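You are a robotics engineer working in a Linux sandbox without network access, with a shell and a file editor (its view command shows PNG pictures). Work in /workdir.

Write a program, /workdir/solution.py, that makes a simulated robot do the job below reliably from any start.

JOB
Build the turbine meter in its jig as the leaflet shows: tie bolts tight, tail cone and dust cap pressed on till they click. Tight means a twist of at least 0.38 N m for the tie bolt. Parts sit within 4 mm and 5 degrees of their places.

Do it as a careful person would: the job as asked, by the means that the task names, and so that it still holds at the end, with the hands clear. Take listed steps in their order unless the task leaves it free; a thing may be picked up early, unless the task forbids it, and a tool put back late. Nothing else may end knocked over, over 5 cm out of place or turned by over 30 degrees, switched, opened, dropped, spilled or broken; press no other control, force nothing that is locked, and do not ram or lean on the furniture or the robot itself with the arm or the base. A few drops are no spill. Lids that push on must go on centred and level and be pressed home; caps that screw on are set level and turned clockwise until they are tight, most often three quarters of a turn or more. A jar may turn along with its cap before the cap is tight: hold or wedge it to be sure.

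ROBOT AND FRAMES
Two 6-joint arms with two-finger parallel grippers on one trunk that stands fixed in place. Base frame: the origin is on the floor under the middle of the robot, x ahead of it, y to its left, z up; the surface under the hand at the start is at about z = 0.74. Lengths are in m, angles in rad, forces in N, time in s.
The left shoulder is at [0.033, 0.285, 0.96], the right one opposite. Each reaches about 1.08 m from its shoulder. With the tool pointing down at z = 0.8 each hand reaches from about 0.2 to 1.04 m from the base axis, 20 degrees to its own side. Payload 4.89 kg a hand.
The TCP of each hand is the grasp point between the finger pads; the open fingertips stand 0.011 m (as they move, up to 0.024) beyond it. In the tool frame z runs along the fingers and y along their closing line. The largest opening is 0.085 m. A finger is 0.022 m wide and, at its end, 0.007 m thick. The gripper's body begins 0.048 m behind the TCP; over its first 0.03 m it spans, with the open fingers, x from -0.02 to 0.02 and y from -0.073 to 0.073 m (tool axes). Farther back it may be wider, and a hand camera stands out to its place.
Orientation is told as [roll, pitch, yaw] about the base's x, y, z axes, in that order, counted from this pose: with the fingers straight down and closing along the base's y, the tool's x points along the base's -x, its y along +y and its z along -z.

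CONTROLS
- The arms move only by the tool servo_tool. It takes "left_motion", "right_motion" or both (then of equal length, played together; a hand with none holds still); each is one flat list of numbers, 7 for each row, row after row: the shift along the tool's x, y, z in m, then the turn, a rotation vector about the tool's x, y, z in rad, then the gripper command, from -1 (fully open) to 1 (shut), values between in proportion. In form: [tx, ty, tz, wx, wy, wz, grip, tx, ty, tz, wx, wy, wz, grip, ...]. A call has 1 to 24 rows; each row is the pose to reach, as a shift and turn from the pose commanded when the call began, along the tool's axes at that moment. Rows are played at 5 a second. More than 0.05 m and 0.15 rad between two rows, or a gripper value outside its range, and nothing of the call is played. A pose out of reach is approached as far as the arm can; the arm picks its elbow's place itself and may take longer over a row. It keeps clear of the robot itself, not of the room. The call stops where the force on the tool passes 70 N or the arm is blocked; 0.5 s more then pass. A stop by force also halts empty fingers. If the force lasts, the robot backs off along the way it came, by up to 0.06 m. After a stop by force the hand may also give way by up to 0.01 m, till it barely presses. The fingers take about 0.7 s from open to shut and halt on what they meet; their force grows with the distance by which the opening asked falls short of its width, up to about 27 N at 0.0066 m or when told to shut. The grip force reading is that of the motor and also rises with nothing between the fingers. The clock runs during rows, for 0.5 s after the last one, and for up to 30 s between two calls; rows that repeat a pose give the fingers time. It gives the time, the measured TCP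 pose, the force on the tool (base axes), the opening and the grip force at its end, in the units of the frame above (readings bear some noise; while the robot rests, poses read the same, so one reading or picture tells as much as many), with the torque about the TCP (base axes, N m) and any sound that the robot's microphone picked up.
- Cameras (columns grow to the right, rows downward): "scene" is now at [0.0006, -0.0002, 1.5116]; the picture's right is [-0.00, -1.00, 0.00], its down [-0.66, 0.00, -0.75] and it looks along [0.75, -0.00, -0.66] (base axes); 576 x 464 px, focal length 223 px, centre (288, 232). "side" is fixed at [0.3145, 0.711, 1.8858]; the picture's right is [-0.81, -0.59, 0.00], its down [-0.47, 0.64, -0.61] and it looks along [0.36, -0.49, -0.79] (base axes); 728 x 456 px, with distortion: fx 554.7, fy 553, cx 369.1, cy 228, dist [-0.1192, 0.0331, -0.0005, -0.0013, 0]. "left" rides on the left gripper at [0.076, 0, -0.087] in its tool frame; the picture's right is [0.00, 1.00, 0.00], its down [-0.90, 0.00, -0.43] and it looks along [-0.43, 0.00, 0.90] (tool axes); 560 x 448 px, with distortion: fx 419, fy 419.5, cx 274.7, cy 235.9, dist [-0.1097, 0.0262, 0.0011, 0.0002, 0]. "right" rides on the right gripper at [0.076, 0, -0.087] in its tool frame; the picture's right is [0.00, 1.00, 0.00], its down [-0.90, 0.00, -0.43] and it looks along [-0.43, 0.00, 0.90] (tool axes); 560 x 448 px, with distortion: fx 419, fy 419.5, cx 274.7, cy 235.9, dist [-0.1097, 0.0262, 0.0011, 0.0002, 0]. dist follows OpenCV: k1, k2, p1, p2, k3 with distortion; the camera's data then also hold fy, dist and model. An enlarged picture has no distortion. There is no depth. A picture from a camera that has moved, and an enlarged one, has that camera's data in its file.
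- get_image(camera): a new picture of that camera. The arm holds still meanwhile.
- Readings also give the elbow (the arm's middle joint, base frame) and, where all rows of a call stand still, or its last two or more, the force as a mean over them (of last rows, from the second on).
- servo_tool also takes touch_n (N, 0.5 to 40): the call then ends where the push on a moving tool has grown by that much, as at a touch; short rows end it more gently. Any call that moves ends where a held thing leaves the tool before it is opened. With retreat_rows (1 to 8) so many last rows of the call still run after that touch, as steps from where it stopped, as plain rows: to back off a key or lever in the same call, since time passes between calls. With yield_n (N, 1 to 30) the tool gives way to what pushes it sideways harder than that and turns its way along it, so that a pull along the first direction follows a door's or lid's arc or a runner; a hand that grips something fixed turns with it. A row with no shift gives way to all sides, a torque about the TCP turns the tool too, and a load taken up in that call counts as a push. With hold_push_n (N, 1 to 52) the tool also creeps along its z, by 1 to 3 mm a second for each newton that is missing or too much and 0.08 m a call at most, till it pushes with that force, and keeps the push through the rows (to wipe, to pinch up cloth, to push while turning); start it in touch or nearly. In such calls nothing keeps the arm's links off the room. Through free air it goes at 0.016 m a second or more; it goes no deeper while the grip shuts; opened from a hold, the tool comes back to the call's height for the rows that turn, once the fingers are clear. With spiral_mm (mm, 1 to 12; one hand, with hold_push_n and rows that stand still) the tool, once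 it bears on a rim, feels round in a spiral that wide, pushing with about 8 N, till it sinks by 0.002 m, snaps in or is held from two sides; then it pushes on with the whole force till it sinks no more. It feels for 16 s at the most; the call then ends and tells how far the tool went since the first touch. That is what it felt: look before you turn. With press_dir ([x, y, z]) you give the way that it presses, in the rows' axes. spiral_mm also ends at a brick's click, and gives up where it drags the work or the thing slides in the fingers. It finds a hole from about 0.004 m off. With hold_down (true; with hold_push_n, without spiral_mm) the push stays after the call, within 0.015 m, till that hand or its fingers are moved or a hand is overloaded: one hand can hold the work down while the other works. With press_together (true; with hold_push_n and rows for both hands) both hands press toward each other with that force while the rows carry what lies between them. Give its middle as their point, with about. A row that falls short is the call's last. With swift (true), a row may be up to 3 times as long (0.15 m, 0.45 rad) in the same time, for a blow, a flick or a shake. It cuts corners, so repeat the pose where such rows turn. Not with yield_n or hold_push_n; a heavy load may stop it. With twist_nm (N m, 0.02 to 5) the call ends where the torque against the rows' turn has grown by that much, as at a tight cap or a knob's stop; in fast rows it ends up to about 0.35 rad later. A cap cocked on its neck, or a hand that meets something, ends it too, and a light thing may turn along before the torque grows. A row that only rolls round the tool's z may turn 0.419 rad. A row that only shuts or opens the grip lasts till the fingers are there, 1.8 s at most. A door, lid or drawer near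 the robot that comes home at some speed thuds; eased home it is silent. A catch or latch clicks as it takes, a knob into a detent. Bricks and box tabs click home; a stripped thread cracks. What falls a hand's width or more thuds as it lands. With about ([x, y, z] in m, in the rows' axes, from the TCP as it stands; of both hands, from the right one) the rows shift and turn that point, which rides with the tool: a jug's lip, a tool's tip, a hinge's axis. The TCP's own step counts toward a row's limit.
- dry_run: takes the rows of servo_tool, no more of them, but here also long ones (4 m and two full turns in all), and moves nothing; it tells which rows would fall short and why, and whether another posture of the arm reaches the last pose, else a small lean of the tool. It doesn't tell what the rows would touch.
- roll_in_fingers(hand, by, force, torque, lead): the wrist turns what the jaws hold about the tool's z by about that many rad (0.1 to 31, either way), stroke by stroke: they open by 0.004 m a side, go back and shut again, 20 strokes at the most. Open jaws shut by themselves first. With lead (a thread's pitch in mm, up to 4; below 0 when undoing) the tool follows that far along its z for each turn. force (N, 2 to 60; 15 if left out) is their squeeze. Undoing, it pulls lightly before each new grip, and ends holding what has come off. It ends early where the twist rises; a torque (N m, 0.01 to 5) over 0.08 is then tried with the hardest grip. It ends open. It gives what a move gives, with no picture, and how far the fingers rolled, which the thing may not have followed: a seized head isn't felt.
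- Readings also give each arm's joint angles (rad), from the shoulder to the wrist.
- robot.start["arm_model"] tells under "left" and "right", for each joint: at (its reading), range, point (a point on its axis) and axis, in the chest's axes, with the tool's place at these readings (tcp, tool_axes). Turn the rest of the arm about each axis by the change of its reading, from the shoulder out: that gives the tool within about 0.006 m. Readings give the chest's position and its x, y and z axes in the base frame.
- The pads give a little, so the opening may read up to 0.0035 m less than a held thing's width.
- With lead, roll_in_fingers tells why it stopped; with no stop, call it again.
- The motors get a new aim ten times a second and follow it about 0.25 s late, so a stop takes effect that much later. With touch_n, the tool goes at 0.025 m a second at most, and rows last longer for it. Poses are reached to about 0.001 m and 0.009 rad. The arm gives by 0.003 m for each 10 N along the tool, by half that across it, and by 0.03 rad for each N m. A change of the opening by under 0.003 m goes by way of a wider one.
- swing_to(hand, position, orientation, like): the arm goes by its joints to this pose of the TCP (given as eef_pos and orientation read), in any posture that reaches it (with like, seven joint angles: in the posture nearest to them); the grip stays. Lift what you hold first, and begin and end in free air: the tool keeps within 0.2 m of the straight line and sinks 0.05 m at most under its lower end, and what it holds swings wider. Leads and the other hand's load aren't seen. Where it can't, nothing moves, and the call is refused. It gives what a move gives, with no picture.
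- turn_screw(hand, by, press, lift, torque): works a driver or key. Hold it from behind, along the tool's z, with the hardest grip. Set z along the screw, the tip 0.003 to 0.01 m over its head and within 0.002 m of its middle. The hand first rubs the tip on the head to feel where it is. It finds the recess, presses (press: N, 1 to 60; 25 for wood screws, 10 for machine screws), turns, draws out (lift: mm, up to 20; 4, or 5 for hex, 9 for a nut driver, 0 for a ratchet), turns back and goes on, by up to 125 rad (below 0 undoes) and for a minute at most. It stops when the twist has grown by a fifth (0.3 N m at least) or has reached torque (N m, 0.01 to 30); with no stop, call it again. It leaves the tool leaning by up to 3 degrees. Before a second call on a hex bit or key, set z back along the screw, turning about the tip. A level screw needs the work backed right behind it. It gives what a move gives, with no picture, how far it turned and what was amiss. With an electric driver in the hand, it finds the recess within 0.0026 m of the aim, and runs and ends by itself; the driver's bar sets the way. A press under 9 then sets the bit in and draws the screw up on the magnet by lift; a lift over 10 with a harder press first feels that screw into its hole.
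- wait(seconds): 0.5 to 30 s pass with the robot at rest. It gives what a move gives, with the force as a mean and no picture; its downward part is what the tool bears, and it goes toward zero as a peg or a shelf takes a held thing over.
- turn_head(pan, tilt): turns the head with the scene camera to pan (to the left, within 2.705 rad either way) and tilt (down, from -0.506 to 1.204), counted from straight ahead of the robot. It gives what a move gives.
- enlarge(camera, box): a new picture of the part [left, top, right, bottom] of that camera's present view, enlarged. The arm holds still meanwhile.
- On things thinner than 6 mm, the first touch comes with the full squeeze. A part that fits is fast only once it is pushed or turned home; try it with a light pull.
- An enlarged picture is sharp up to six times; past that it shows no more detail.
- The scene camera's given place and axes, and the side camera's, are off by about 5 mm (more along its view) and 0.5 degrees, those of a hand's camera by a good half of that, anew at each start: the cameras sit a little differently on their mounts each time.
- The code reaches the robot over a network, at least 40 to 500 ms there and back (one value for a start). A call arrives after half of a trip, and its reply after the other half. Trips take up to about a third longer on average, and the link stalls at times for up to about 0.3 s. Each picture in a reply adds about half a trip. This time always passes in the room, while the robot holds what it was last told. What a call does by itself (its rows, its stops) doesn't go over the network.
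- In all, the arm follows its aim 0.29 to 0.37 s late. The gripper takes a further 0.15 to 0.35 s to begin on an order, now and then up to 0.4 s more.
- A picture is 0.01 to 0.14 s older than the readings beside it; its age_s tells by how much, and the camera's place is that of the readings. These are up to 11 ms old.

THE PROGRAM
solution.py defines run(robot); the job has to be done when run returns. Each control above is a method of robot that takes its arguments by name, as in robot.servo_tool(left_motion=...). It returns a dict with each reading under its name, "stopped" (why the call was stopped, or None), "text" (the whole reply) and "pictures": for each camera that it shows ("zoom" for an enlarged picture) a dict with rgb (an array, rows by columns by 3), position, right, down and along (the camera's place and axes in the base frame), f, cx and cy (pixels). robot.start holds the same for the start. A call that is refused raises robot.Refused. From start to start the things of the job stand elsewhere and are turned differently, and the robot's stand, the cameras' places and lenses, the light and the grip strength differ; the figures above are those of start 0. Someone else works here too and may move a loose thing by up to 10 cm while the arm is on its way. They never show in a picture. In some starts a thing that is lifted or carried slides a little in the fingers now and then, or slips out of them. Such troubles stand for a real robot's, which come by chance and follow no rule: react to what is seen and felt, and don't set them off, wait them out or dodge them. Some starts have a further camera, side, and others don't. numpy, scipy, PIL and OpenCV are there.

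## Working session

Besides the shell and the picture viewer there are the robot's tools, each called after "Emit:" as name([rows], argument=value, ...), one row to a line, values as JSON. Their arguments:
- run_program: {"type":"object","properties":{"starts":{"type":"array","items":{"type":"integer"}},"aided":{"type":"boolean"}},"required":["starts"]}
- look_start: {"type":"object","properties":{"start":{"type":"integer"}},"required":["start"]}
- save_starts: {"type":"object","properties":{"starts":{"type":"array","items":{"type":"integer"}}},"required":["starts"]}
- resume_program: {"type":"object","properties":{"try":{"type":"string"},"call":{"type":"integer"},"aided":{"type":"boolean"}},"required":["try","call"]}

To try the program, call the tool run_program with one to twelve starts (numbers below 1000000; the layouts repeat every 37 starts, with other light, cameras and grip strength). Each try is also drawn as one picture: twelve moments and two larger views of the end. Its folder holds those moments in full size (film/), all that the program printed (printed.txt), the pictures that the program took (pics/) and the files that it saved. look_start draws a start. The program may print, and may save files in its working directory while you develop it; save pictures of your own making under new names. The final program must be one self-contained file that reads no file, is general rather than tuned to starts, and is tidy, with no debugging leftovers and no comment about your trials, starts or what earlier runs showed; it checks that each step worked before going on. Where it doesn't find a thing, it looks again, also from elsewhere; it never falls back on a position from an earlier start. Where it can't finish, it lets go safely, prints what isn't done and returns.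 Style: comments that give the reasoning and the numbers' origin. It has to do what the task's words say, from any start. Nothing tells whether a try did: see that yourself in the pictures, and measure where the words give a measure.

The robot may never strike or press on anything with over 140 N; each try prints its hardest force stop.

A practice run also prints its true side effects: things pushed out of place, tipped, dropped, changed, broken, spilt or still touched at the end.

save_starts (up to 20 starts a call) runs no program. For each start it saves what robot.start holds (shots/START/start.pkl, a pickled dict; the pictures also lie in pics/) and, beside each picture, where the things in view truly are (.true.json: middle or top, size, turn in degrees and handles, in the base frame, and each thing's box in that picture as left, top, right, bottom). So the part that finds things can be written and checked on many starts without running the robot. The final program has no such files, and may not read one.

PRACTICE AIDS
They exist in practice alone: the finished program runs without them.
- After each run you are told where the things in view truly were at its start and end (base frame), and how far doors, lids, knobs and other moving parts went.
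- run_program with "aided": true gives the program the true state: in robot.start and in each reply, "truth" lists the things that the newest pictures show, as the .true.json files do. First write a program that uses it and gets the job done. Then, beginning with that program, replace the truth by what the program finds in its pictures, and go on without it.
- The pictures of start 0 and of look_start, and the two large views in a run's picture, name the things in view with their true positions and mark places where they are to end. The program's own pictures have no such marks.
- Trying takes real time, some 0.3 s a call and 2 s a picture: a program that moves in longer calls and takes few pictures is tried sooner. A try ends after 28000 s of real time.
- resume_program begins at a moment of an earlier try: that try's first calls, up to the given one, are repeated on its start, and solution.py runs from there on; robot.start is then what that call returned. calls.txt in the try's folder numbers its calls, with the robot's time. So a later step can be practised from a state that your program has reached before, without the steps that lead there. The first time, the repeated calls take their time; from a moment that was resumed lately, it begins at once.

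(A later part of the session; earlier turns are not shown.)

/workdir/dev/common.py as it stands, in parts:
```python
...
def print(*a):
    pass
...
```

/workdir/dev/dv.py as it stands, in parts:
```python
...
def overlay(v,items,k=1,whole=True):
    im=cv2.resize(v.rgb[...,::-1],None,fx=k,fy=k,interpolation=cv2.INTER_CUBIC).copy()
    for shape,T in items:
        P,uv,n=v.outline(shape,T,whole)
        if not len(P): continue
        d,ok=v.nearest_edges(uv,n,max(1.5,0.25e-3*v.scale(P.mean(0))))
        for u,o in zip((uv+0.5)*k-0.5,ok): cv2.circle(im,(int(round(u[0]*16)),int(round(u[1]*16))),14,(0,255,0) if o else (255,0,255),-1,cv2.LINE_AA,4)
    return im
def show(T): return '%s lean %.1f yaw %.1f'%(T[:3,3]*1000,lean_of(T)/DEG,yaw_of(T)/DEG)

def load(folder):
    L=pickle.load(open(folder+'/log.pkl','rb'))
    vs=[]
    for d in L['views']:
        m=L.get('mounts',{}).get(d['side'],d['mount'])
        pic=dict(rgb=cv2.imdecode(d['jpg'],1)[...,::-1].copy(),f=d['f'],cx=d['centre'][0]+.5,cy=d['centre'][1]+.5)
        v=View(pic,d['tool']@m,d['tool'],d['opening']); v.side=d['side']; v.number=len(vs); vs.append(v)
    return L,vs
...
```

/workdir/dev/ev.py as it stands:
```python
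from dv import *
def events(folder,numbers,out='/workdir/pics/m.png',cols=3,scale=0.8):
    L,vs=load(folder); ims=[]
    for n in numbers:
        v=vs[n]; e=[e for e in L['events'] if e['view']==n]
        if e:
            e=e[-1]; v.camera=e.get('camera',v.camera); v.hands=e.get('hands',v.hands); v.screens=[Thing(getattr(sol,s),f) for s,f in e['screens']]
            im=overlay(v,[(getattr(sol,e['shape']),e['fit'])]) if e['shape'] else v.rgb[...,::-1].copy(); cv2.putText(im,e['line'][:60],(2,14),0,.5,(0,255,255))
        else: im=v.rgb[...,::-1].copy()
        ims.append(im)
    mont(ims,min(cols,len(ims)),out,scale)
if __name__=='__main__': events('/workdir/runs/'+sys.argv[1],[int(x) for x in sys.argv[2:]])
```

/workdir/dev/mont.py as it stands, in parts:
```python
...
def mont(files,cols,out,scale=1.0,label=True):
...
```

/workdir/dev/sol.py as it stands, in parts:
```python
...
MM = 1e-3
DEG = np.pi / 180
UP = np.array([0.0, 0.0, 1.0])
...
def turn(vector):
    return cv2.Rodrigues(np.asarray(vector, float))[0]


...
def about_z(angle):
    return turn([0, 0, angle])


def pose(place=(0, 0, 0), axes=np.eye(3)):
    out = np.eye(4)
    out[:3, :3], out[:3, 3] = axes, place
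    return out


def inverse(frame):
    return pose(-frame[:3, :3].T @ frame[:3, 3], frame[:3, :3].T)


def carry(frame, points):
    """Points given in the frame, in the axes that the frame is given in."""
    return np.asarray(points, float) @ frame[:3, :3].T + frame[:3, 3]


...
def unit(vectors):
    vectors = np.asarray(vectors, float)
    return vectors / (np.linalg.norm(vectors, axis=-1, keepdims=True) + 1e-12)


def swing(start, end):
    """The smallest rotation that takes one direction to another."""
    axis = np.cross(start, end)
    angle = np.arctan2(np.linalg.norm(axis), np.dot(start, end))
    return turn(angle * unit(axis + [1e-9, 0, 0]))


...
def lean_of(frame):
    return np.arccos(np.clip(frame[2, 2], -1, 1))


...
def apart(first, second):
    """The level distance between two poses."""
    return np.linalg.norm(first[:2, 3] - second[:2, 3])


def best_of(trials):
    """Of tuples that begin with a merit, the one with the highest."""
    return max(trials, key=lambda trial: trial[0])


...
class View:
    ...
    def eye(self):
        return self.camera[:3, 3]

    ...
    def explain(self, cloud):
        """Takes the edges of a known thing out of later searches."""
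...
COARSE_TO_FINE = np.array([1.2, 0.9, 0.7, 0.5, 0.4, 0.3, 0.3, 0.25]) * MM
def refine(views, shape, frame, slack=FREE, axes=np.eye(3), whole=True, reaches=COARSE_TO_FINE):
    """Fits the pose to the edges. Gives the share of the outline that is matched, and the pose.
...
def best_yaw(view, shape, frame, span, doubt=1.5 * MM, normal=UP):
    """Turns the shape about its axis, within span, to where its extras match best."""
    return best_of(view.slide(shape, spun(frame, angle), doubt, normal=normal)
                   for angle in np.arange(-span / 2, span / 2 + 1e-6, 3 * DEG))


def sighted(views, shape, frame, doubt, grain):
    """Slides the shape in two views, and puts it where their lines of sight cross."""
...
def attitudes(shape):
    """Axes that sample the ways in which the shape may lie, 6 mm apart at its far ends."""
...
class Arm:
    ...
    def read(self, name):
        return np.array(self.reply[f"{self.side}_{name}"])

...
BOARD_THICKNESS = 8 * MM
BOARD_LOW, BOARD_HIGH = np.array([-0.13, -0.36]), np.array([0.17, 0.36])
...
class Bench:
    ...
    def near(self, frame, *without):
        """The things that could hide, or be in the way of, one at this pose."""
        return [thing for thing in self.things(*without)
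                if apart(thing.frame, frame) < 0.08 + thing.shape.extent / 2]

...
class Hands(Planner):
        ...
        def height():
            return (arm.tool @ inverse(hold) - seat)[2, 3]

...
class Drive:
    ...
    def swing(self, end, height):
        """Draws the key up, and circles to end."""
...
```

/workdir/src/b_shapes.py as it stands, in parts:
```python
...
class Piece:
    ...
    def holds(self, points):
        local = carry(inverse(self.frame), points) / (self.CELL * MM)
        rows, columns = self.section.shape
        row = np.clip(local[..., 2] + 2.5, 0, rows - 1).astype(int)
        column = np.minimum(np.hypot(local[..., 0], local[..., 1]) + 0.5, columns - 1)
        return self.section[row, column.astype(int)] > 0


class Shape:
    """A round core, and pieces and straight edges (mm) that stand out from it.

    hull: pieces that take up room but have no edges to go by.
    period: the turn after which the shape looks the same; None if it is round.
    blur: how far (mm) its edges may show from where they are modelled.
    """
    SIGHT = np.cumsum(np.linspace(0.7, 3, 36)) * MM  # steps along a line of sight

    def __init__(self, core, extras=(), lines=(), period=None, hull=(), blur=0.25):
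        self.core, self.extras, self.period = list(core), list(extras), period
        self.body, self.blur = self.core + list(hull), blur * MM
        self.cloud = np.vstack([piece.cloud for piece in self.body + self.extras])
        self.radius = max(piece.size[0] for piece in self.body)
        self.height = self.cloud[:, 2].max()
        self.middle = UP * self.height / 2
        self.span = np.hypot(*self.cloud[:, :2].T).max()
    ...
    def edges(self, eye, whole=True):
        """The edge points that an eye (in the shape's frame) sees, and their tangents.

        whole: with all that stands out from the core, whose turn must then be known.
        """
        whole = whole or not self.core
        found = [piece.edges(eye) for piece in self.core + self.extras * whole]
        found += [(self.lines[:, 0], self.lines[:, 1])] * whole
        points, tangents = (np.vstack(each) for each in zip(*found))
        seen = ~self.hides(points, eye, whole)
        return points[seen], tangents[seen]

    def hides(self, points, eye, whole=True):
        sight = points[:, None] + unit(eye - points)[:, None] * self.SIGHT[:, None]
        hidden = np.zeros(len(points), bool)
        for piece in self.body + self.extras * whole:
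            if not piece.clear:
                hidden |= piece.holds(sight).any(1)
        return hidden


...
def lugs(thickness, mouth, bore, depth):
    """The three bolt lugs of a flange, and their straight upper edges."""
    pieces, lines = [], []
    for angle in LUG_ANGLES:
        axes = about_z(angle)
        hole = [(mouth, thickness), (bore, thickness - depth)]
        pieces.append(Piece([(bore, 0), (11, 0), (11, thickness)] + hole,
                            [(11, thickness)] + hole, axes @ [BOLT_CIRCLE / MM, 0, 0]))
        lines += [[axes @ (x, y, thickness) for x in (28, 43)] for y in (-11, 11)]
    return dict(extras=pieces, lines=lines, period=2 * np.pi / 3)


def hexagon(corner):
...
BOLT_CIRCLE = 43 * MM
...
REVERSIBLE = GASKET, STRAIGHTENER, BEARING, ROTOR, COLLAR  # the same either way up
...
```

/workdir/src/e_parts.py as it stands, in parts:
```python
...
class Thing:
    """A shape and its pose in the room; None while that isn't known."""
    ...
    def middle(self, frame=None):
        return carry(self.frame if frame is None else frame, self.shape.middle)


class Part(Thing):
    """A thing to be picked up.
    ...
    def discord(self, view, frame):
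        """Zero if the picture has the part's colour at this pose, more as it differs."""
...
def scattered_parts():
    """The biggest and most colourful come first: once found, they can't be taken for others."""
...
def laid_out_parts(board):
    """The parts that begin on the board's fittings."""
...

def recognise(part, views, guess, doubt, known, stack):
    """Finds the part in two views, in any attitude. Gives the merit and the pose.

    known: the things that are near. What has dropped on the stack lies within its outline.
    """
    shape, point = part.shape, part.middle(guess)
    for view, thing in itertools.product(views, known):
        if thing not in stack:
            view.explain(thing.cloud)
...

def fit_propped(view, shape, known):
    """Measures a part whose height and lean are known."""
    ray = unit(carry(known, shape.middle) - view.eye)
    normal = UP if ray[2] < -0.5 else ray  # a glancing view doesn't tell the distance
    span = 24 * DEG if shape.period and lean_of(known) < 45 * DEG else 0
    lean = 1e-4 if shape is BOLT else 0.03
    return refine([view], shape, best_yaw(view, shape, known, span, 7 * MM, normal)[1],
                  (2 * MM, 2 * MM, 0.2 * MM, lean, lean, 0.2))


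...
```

View /workdir/pics/m.png

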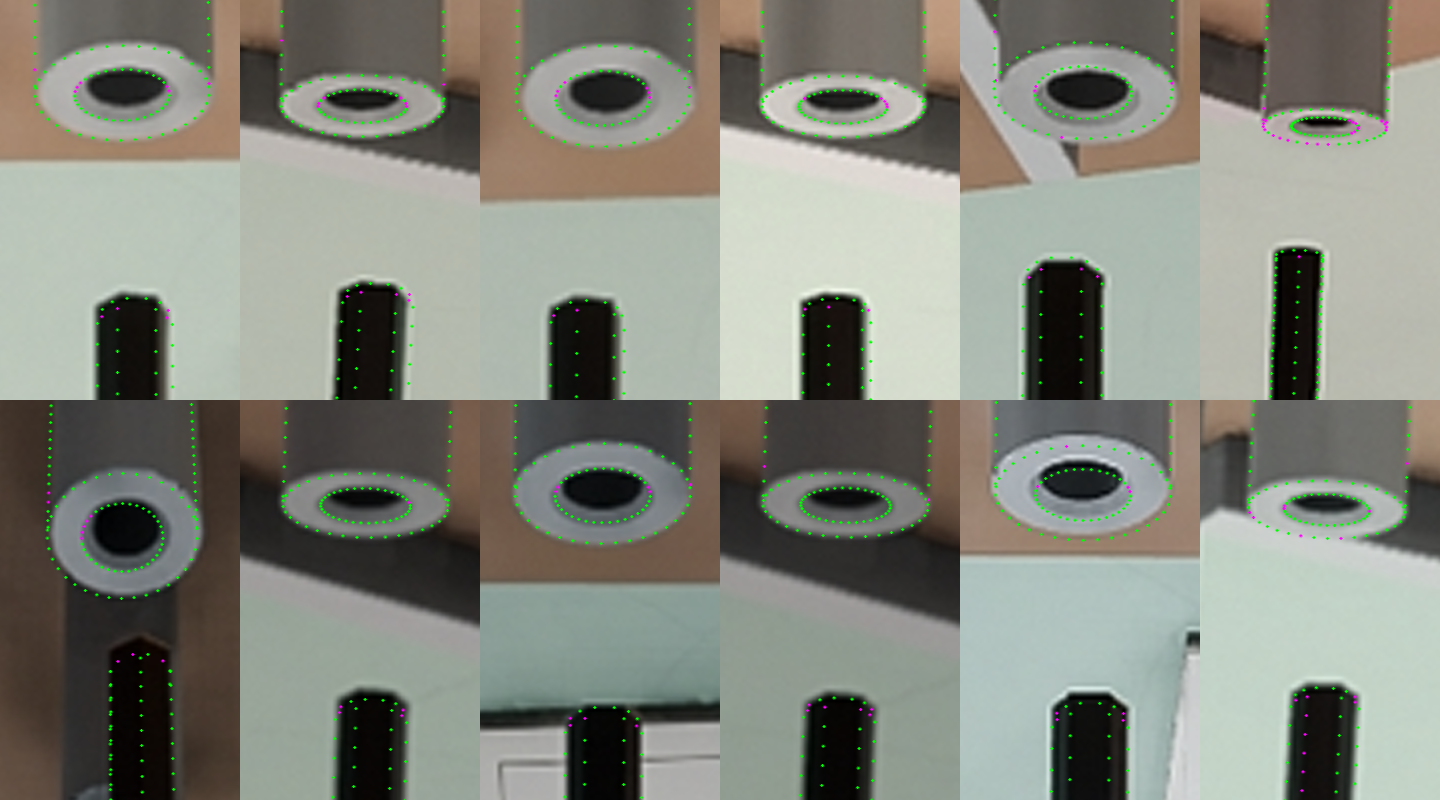

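```bash
cd /workdir/dev; export OMP_NUM_THREADS=1 OPENBLAS_NUM_THREADS=1; python3 - <<'E'
from ev import *
events('/workdir/runs/016_start2',[17,18,22,23],'/workdir/pics/a.png',4,0.8)
events('/workdir/runs/016_start5',[20,21,52,53],'/workdir/pics/b.png',4,0.8)
cv2.imwrite('/workdir/pics/m.png',np.vstack([cv2.imread('/workdir/pics/%s.png'%x) for x in 'ab']))
E
cd ..; for s in 6 7 11; do echo == $s; grep -v "hold2\|head2\|side mark\|examine2\| down \| aim \| grip \| plan \| hold \| locate " runs/016_start$s/notes.txt | cut -c1-105 | tail -n +3 | awk '!/survey/ || /bearing/' | head -42; done
```

```text
== 6
   73 survey bearing 0.53 (626.0 139.8 739.9 l0.0 y-0)
   73 survey bearing 0.52 (623.2 44.0 739.9 l0.0 y-0)
  132 FORCED DROP gasket
  136 TROUBLE the gasket slipped out of the fingers
  155 examine gasket -0.34 (781.7 -47.0 765.1 l12.7 y-15) (785.0 -45.1 761.9 l0.0 y-15) #18
  176 examine gasket 0.16 (700.0 95.1 753.5 l89.3 y-121) (704.7 72.8 757.1 l0.1 y-0) #20
  222 examine gasket 0.80 (688.5 117.8 755.4 l17.3 y-1) (687.5 117.6 747.9 l0.0 y-0) #30
  262 push 6 [-0.05 -0.39 7.98] [1.10 2.00 0.50] stopped in row 7 (right hand): the force on the tool cha
  275 push 6 [-0.71 0.70 6.81] [0.40 -0.20 -0.20] stopped in row 8 (right hand): the force on the tool ch
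  280 check gasket 1.00 [-0.53 0.66 -0.04] 0.12 -0.00 #35
  311 FORCED DROP inlet spool
  316 TROUBLE the inlet spool slipped out of the fingers
  335 examine inlet spool -0.52 (784.5 -44.8 764.9 l1.2 y-45) (785.0 -45.1 765.9 l0.0 y-45) #37
  366 examine inlet spool 0.43 (674.0 398.5 738.0 l7.3 y154) (676.5 384.0 739.9 l0.0 y-0) #39
  415 examine inlet spool 0.87 (675.0 402.0 739.8 l0.2 y-0) (675.3 402.2 739.9 l0.0 y-0) #49
  456 push 6 [-0.47 -0.07 2.72] [-0.10 0.70 -1.00] stopped in row 8 (left hand): the force on the tool ch
  466 push 6 [-0.68 0.45 0.30] [-0.30 -1.10 2.90] 
  472 check inlet spool 0.96 [-0.59 0.84 0.44] 0.08 -0.00 #54
  493 FORCED DROP flow straightener
  496 TROUBLE the flow straightener slipped out of the fingers
  515 examine flow straightener -0.79 (783.1 -57.8 794.4 l78.7 y164) (784.6 -44.4 775.9 l0.0 y-0) #56
  534 examine flow straightener 0.75 (681.1 -56.7 747.5 l0.4 y-0) (680.4 -76.3 747.3 l0.0 y-0) #58
  576 push 6 [0.12 0.77 10.62] [-1.20 -0.30 0.30] stopped in row 19 (left hand): the force on the tool ch
  580 check flow straightener 0.89 [0.22 0.23 -0.05] 0.23 -0.00 #62
  607 push 6 [0.74 0.43 2.20] [-1.10 -0.10 0.90] stopped in row 12 (left hand): the force on the tool cha
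  612 check gasket 0.97 [0.06 0.61 0.30] 0.49 -0.00 #65
  636 FORCED DROP shaft carrier
  640 TROUBLE the shaft carrier slipped out of the fingers
  640 END ace, height * MM), about_z(yaw)), drop * MM) |     ~~~~~~~~^^^^^^^^^^^^^^^^^^^^^^^^^^^^^^^^^^^^
== 7
   69 survey bearing 0.51 (621.2 39.6 740.0 l0.0 y0)
   69 survey bearing 0.29 (623.2 -154.5 740.0 l0.0 y0)
  133 push 6 [0.41 -0.28 0.86] [0.20 0.00 1.30] stopped in row 12 (right hand): the force on the tool cha
  137 check gasket 0.98 [0.16 -0.18 -0.36] 0.19 0.00 #19
  172 push 6 [0.17 0.09 0.33] [0.30 0.20 1.00] stopped in row 9 (left hand): the force on the tool change
  176 check inlet spool 0.88 [0.03 -0.20 0.10] 0.12 -0.00 #22
  212 push 6 [-0.15 -0.36 10.46] [0.60 0.10 1.10] stopped in row 20 (right hand): the force on the tool c
  218 check flow straightener 0.80 [-0.06 -0.10 -0.53] 0.29 -0.00 #25
  249 push 6 [0.19 -0.28 0.93] [0.30 -0.10 0.50] stopped in row 12 (left hand): the force on the tool cha
  254 check gasket 0.95 [0.08 -0.29 0.21] 0.63 -0.00 #28
  286 push 6 [-0.11 0.04 0.35] [0.30 0.30 -0.30] stopped in row 9 (left hand): the force on the tool chan
  290 check shaft carrier 0.81 [-0.15 0.02 0.13] 0.04 0.00 #31
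  329 push 6 [0.71 -0.19 -0.51] [-0.20 -1.30 2.90] 
  334 check bearing 0.92 [0.80 -0.19 -0.23] 0.46 -0.00 #34
  364 push 6 [0.49 0.53 -0.94] [-0.30 0.30 2.70] 
  369 check rotor 0.85 [-0.15 0.27 -0.27] 0.89 0.02 #37
  382 survey bearing 0.34 (864.8 -386.8 748.0 l0.0 y0)
  404 examine bearing 0.29 (647.8 -347.5 732.9 l72.8 y88) (674.8 -339.7 752.0 l0.0 y0) #46
  418 examine bearing 0.03 (893.4 -495.0 734.4 l71.6 y-41) (901.2 -479.4 752.0 l0.0 y0) #48
  432 examine bearing 0.34 (827.2 -32.5 740.5 l68.5 y3) (813.9 -21.6 752.0 l0.0 y0) #50
  450 examine bearing -0.04 (787.4 -18.3 783.0 l66.3 y127) (791.2 -7.2 752.0 l0.0 y0) #52
  467 survey bearing 0.46 (864.1 -388.2 748.0 l0.0 y0)
  488 examine bearing 0.31 (864.3 -387.9 747.7 l1.8 y0) (864.1 -388.2 748.0 l0.0 y0) #62
  507 examine bearing 0.08 (718.2 -366.9 671.9 l20.9 y102) (695.7 -369.7 752.0 l0.0 y0) #64
  524 examine bearing 0.36 (947.3 308.1 742.3 l82.8 y91) (938.9 302.2 752.0 l0.0 y0) #66
  542 examine bearing 0.33 (646.7 -348.3 747.4 l72.0 y85) (670.6 -341.2 752.0 l0.0 y0) #68
  557 survey bearing 0.23 (937.9 188.3 748.0 l0.0 y0)
  578 examine bearing 0.33 (648.0 -353.4 732.3 l71.4 y87) (668.3 -358.8 752.0 l0.0 y0) #78
  593 examine bearing 0.05 (698.9 -374.1 751.8 l7.7 y0) (699.8 -373.9 752.0 l0.0 y0) #80
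  608 examine bearing -0.12 (824.4 -273.1 743.5 l87.9 y-81) (826.7 -263.1 752.0 l0.0 y0) #82
  624 examine bearing 0.10 (884.1 -483.7 743.8 l88.6 y-106) (899.0 -481.5 752.0 l0.0 y0) #84
  624 END Traceback (most recent call last): |   File "solution.py", line 2164, in guarded |     action()
== 11
   72 survey bearing 0.56 (778.5 -371.7 747.7 l0.0 y-0)
   72 survey bearing 0.52 (823.6 107.1 747.7 l0.0 y-0)
  139 push 6 [-0.24 0.27 0.99] [2.40 -0.40 5.50] 
  145 check gasket 1.00 [-0.45 0.30 0.15] 0.22 -0.00 #19
  181 push 6 [-0.19 0.46 0.39] [0.20 -2.60 1.30] 
  186 check inlet spool 0.95 [-0.75 0.96 0.42] 0.28 0.00 #22
  223 push 6 [-0.65 -0.26 10.00] [0.30 0.00 1.00] stopped in row 19 (right hand): the force on the tool c
  228 check flow straightener 0.89 [-0.04 0.17 0.11] 0.57 0.00 #25
  259 push 6 [-0.26 -0.94 1.08] [-0.30 -0.30 1.70] stopped in row 12 (right hand): the force on the tool 
  264 check gasket 0.98 [-0.92 -0.96 0.48] 0.58 0.00 #28
  300 push 6 [0.58 0.88 2.93] [0.00 -0.20 0.00] stopped in row 8 (left hand): the force on the tool chang
  314 push 6 [0.53 0.96 0.30] [-1.40 -0.90 1.30] stopped in row 9 (left hand): the force on the tool chan
  318 check shaft carrier 0.86 [0.59 0.75 0.07] 0.08 0.00 #32
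  360 push 6 [0.75 0.92 -0.43] [-0.40 -1.20 3.00] 
  365 check bearing 0.95 [-0.68 0.20 0.09] 0.33 -0.00 #35
  396 push 6 [-0.48 1.45 -0.47] [-0.20 -0.80 2.60] 
  401 check rotor 0.87 [-0.75 0.33 0.00] 0.25 0.00 #38
  439 push 6 [0.99 -1.29 -0.80] [-0.50 1.30 3.90] 
  444 check bearing 0.94 [-0.47 -0.30 0.08] 0.06 -0.00 #41
  478 push 6 [0.09 -0.24 0.33] [-0.80 -0.80 3.50] heard: snap
  485 check tail cone 0.96 [-0.54 -0.13 0.49] 0.32 0.00 #44
  502 TROUBLE the gasket slipped out of the fingers
  521 examine gasket 0.59 (705.3 55.9 756.7 l3.6 y-0) (704.8 55.1 757.0 l0.1 y-0) #46
  572 push 6 [0.43 0.22 0.17] [0.70 -0.70 0.50] stopped in row 21 (right hand): the force on the tool cha
  576 check gasket 0.96 [0.66 -0.22 -0.00] 0.43 -0.00 #50
  613 push 6 [-0.03 0.60 0.45] [0.40 0.40 -0.20] stopped in row 19 (right hand): the force on the tool ch
  617 check clear housing 0.85 [-0.09 0.37 0.22] 0.12 0.00 #53
  643 END part, goal), part, goal) |     ~~~~~~~~^^^^^^^^^^^^^^^^^^^^^^^^^^^^^^^^^^^ |   File "solution.p
```

View /workdir/pics/m.png

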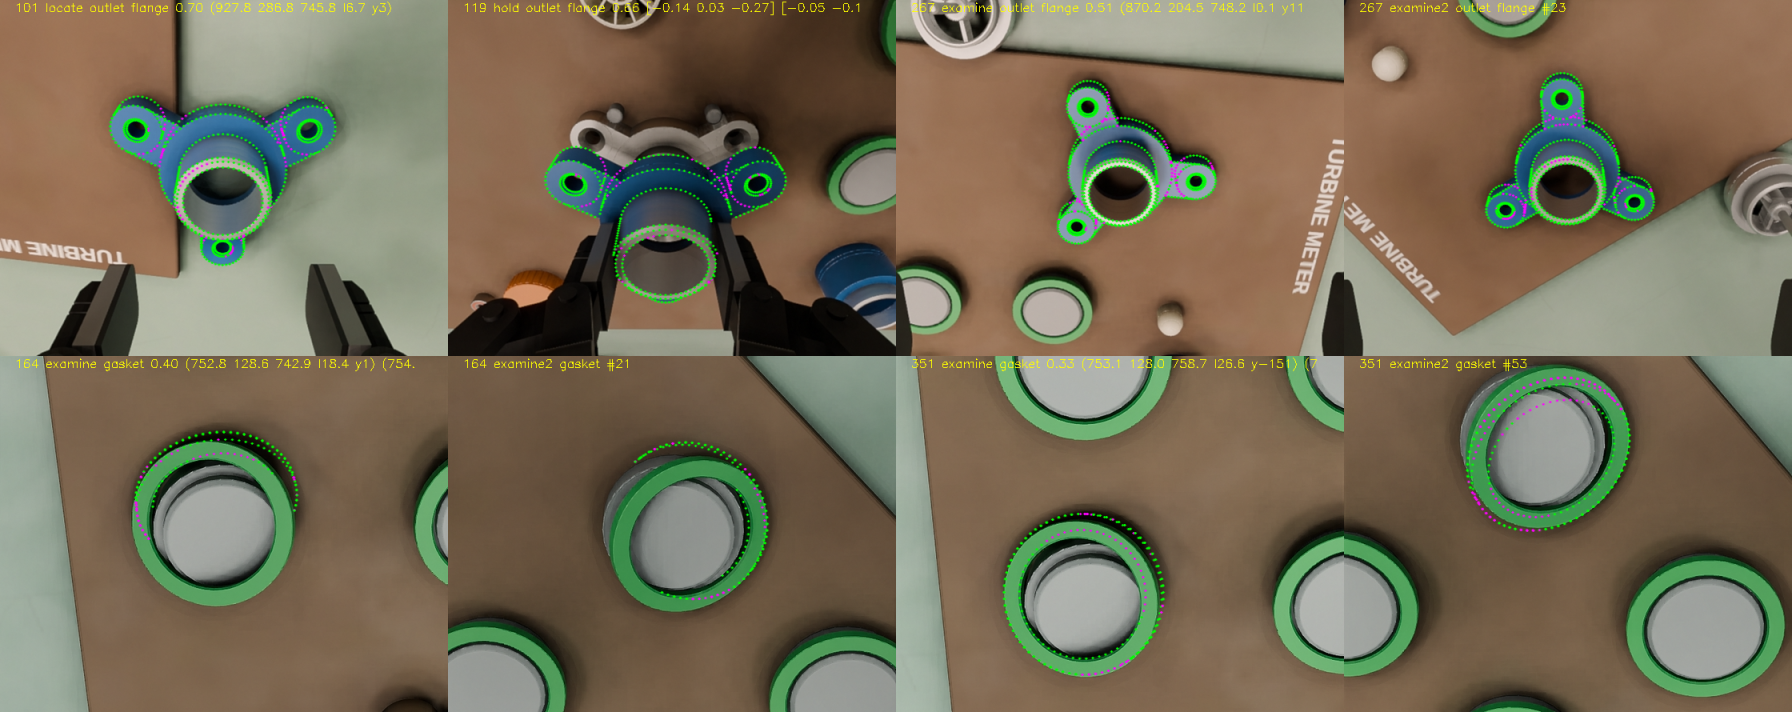

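```bash
cd /workdir/dev; export OMP_NUM_THREADS=1 OPENBLAS_NUM_THREADS=1; python3 - <<'E'
from ev import *
events('/workdir/runs/016_start7',[62,63,46,47],'/workdir/pics/a.png',4,0.7)
events('/workdir/runs/016_start6',[39,40,20,21],'/workdir/pics/b.png',4,0.7)
events('/workdir/runs/016_start9',[18,28,29,30],'/workdir/pics/c.png',4,0.7)
cv2.imwrite('/workdir/pics/m.png',np.vstack([cv2.imread('/workdir/pics/%s.png'%x) for x in 'abc']))
E
```

```text
(no output)
```

View /workdir/pics/m.png

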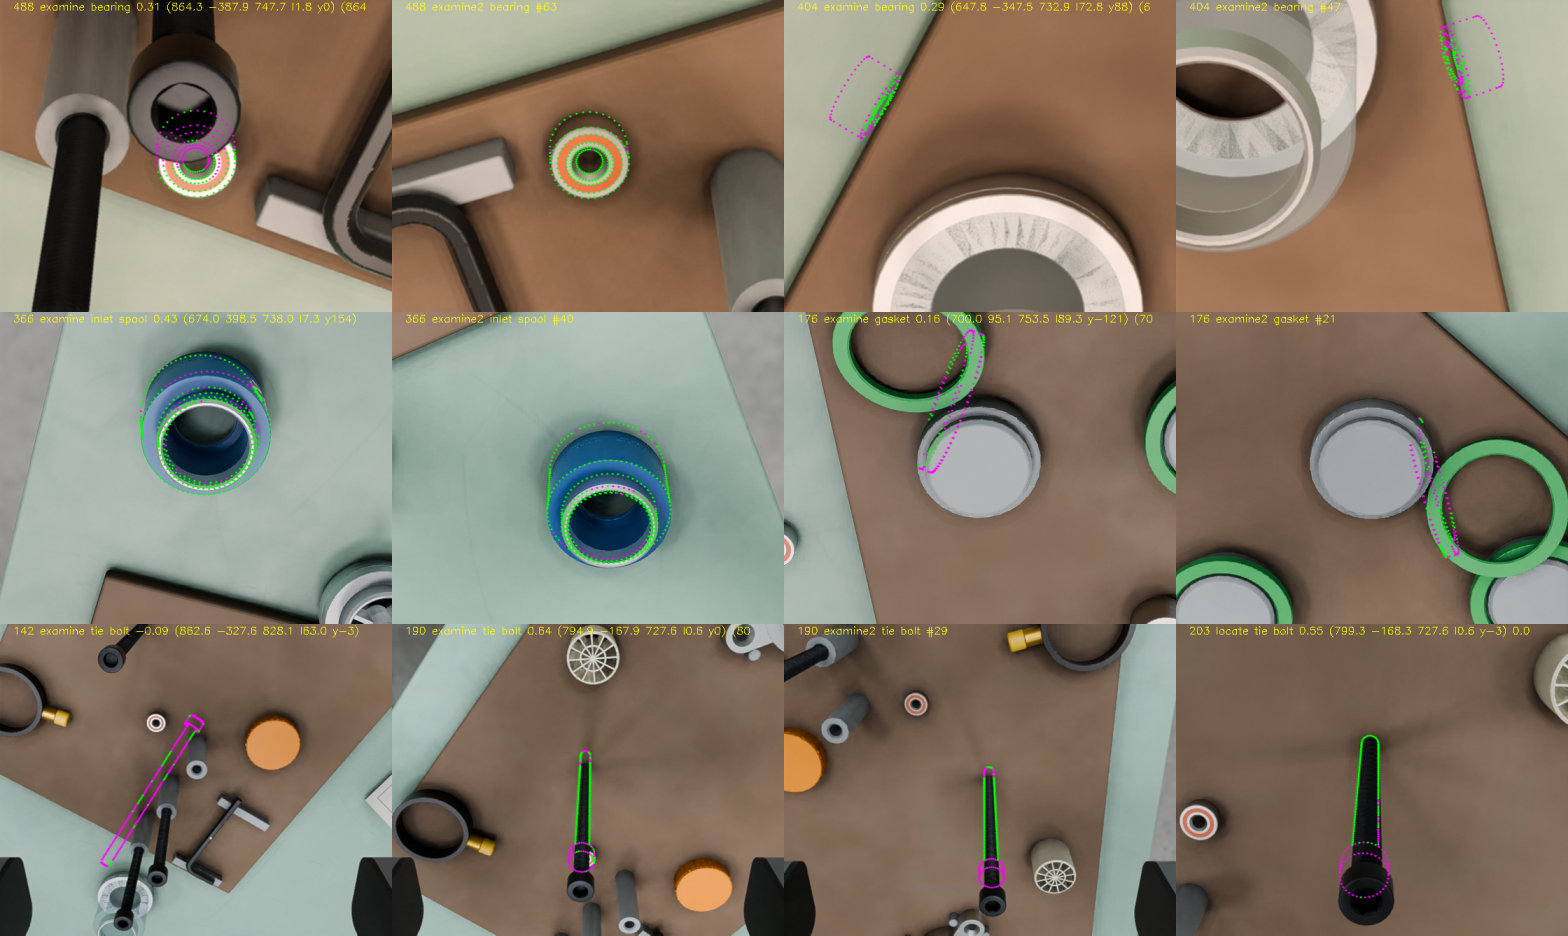

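```bash
cd /workdir && export OMP_NUM_THREADS=1 OPENBLAS_NUM_THREADS=1 && cp -r src dev/src_016 && cat > dev/reg.py <<'E'
"""Regression: rerun recognise on logged examine events."""
from dv import *
import re
def cases(folder):
    L,vs=load(folder); ev=L['events']
    parts={p.name:p for p in scattered_parts()+laid_out_parts(np.eye(4))}
    for e in ev:
        if e['what']=='examine':
            g=re.findall(r'\(([-\d.]+) ([-\d.]+) ([-\d.]+) l([-\d.]+) y([-\d.]+)\)',e['line'])[1]; g=[float(x) for x in g]
            guess=e.get('guess')
            if guess is None:
                guess=pose(np.array(g[:3])/1000,about_z(g[4]*DEG))
                if g[3]>45: guess=pose(guess[:3,3]+[-0.04,0.01,-0.035])
            known=[]
            for s,f in e['screens']:
                sh=getattr(sol,s); P=[p for p in parts.values() if p.shape is sh]
                if P and apart(f,L['board'])>0.05:
                    t=Part(P[0].name,sh,P[0].tint,1,(0,1),1); t.frame=f
                else: t=Thing(sh,f)
                known.append(t)
            yield e,parts[e['name']],[vs[e['view']],vs[e['view']+1]],guess,known,L['board']
POS={(0,34),(0,38),(2,22),(2,32),(5,20),(5,36),(5,52),(6,30),(6,39),(6,49),(6,58),(7,62),(9,28),(9,40),(9,53),(11,46)}
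NEG={(5,18),(5,30),(5,48),(6,18),(6,20),(6,37),(7,46),(7,50),(7,66),(7,68),(9,18),(5,66)}
if __name__=='__main__':
    want=POS if sys.argv[1]=='pos' else NEG if sys.argv[1]=='neg' else eval(sys.argv[1])
    ims=[]
    for s in sorted({s for s,_ in want}):
        for e,part,views,guess,known,B in cases('/workdir/runs/016_start%d'%s):
            if (s,e['view']) in want:
                t0=time.time(); m,f=recognise(part,views,guess,0.02+part.shape.extent/3,known,B)
                print(s,e['view'],part.name,'%.2f'%m,show(f),'was',e['line'].split(part.name)[1][:5],'%.0fs'%(time.time()-t0),flush=True)
                ims.append(overlay(views[0],[(part.shape,f)]))
    mont(ims,min(6,len(ims)),'/workdir/pics/%s.png'%(sys.argv[2] if len(sys.argv)>2 else 'm'),0.55)
E
python3 - <<'E'
p='src/b_shapes.py'; s=open(p).read()
s=s.replace('''    SIGHT = np.cumsum(np.linspace(0.7, 3, 36)) * MM  # steps along a line of sight
''','''    # Steps along a line of sight: fine ones over a part's own size, then on past a bolt's height.
    SIGHT = np.cumsum(np.r_[np.linspace(0.7, 3, 36), [5] * 22]) * MM
''')
s=s.replace("seen = ~self.hides(points, eye, whole)","seen = ~self.hides(points, eye, whole, steps=36)")
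s=s.replace('''    def hides(self, points, eye, whole=True):
        sight = points[:, None] + unit(eye - points)[:, None] * self.SIGHT[:, None]''','''    def hides(self, points, eye, whole=True, steps=None):
        sight = points[:, None] + unit(eye - points)[:, None] * self.SIGHT[:steps, None]''')
s=s.replace('''                            [(11, thickness)] + hole, axes @ [BOLT_CIRCLE / MM, 0, 0]))
''','''                            [(11, thickness)] + hole, axes @ [BOLT_CIRCLE / MM, 0, 0]))
        # Only the outer half of the rim is an edge.
        around, radius, _ = pieces[-1].rings.T
        pieces[-1].rings = pieces[-1].rings[(radius < 10 * MM) | (np.cos(around - angle) > 0)]
''')
open(p,'w').write(s)
p='src/e_parts.py'; s=open(p).read()
a=s.index("def recognise("); b=s.index("def fit_propped(")
s=s[:a]+'''def depth_in(board, cloud):
    """How far the cloud reaches into the board or the bench; below zero if it is clear of them."""
    points = carry(inverse(board), cloud)
    inside = np.minimum(points[:, :2] - BOARD_LOW, BOARD_HIGH - points[:, :2]).min(1)
    return np.maximum(np.minimum(-points[:, 2], inside), -points[:, 2] - BOARD_THICKNESS).max()


def recognise(part, views, guess, doubt, known, board):
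    """Finds the part in two views, in any attitude. Gives the merit and the pose.

    known: the things that are near.
    """
    shape = part.shape
    for view, thing in itertools.product(views, known):
        if thing.shape is shape:
            view.explain(thing.cloud)
    grain = np.clip(shape.extent / 25, 0.5 * MM, 1.5 * MM)
    wide = np.r_[2 * grain, 1.5 * grain, grain, COARSE_TO_FINE]

    def rated(frame, reaches):
        for view in views:
            view.screens = known
        match, frame = refine(views, shape, frame, whole=False, reaches=reaches)
        if shape.extras:
            match, frame = refine(views, shape, best_yaw(views[0], shape, frame, shape.period)[1])
        # An outline that borrows the edges of another thing runs through something.
        cloud = carry(frame, shape.cloud)
        inside = sum(piece.holds(carry(inverse(thing.frame), cloud)).mean()
                     for thing in known for piece in thing.shape.body)
        flaws = (3 * min(part.discord(view, frame) for view in views) + 2 * max(inside - 0.1, 0)
                 + max(depth_in(board, cloud) - 2 * MM, 0) / 0.03)
        for view in views:
            view.screens = []
        return match - flaws, frame

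    def tried(point, ways, doubt, grain, count):
        trials = [sighted(views, shape, pose(point - axes @ shape.middle, axes), doubt, grain)
                  for axes in ways]
        trials.sort(key=lambda trial: 3 * part.discord(views[0], trial[1]) - trial[0])
        return [rated(frame, wide) for _, frame in trials[:count]]

    fits = [rated(guess, COARSE_TO_FINE)]
    fits += tried(part.middle(guess), [guess[:3, :3]] + attitudes(shape), doubt, grain, 8)
    # A second, finer round about the best, with its look-alikes: level, turned over, slid along.
    frame = best_of(fits)[1]
    axes = frame[:3, :3]
    ways = [turn(np.array(step) * DEG) @ axes for step in itertools.product((-8, 0, 8), repeat=3)]
    ways += [swing(axes[:, 2], UP) @ axes] + [axes @ turn(np.pi * each) for each in np.eye(3)]
    fits += tried(part.middle(frame), ways, shape.extent / 2, grain / 2, 5)
    merit, frame = best_of(fits)
    if shape in REVERSIBLE and lean_of(frame) > 90 * DEG:
        frame = frame @ pose(2 * shape.middle, turn([np.pi, 0, 0]))
    for view in views:
        view.screens = known
    return merit, frame


'''+s[b:]
open(p,'w').write(s)
E
dev/build.sh; cd dev; (python3 reg.py pos > /tmp/f1.txt 2>&1 & python3 reg.py neg n > /tmp/f2.txt 2>&1; wait); cat /tmp/f1.txt /tmp/f2.txt
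```

```text
0 34 hex key 0.84 [922.01  48.32 755.79] lean 97.8 yaw -104.4 was  0.57 22s
0 38 hex key 0.91 [918.52  51.45 756.98] lean 98.8 yaw -106.0 was  0.91 21s
2 22 outlet flange 0.73 [870.15 204.48 748.26] lean 0.1 yaw -0.9 was  0.51 62s
2 32 outlet flange 0.72 [870.35 204.59 748.35] lean 0.1 yaw -0.9 was  0.51 61s
5 20 gasket 0.81 [752.13 126.2  757.4 ] lean 21.4 yaw -160.5 was  0.40 14s
5 36 gasket 0.71 [752.42 126.23 757.62] lean 21.9 yaw -113.8 was  0.40 14s
5 52 gasket 0.65 [752.06 125.83 757.55] lean 20.2 yaw -120.3 was  0.33 15s
6 30 gasket 0.80 [688.55 117.85 755.41] lean 17.3 yaw -0.8 was  0.80 11s
6 39 inlet spool 0.77 [675.25 402.04 740.52] lean 0.1 yaw -8.0 was  0.43 17s
6 49 inlet spool 0.87 [675.03 402.   739.83] lean 0.2 yaw 180.0 was  0.87 15s
6 58 flow straightener 0.86 [681.21 -56.78 748.31] lean 0.0 yaw -0.0 was  0.75 6s
7 62 bearing 0.52 [ 864.83 -387.86  747.74] lean 4.9 yaw -102.9 was  0.31 14s
9 28 tie bolt 0.27 [ 794.89 -167.87  734.44] lean 0.7 yaw 34.5 was  0.64 12s
9 40 outlet flange 0.76 [951.11 258.05 748.37] lean 0.0 yaw 118.7 was  0.74 62s
9 53 outlet flange 0.80 [907.49 217.48 748.36] lean 0.0 yaw -7.0 was  0.79 105s
11 46 gasket 0.92 [705.47  56.38 756.44] lean 0.8 yaw 60.0 was  0.59 12s
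5 18 gasket -0.13 [831.47   5.57 765.77] lean 15.3 yaw -15.6 was  -0.2 12s
5 30 gasket -0.29 [839.91   7.45 762.12] lean 2.9 yaw -0.0 was  -0.4 11s
5 48 gasket -0.05 [838.9    8.55 766.34] lean 14.4 yaw 179.9 was  -0.0 12s
5 66 gasket 0.24 [ 697.58 -307.85  763.66] lean 81.1 yaw 84.0 was  0.27 7s
6 18 gasket -0.34 [781.27 -46.83 765.72] lean 19.7 yaw 164.8 was  -0.3 12s
6 20 gasket 0.08 [704.75  72.83 756.39] lean 0.8 yaw -0.0 was  0.16 13s
6 37 inlet spool -0.51 [784.56 -44.79 764.89] lean 1.0 yaw -45.0 was  -0.5 27s
7 46 bearing 0.21 [ 698.6  -342.1   772.94] lean 68.6 yaw 8.8 was  0.29 6s
7 50 bearing 0.44 [824.68 -40.39 749.76] lean 37.2 yaw 59.6 was  0.34 17s
7 66 bearing 0.25 [943.98 312.54 756.19] lean 78.5 yaw -12.4 was  0.36 6s
7 68 bearing 0.23 [ 686.81 -336.55  763.93] lean 89.3 yaw -145.1 was  0.33 5s
9 18 tie bolt 0.14 [ 850.31 -247.28  794.24] lean 107.2 yaw 83.3 was  -0.0 21s
```

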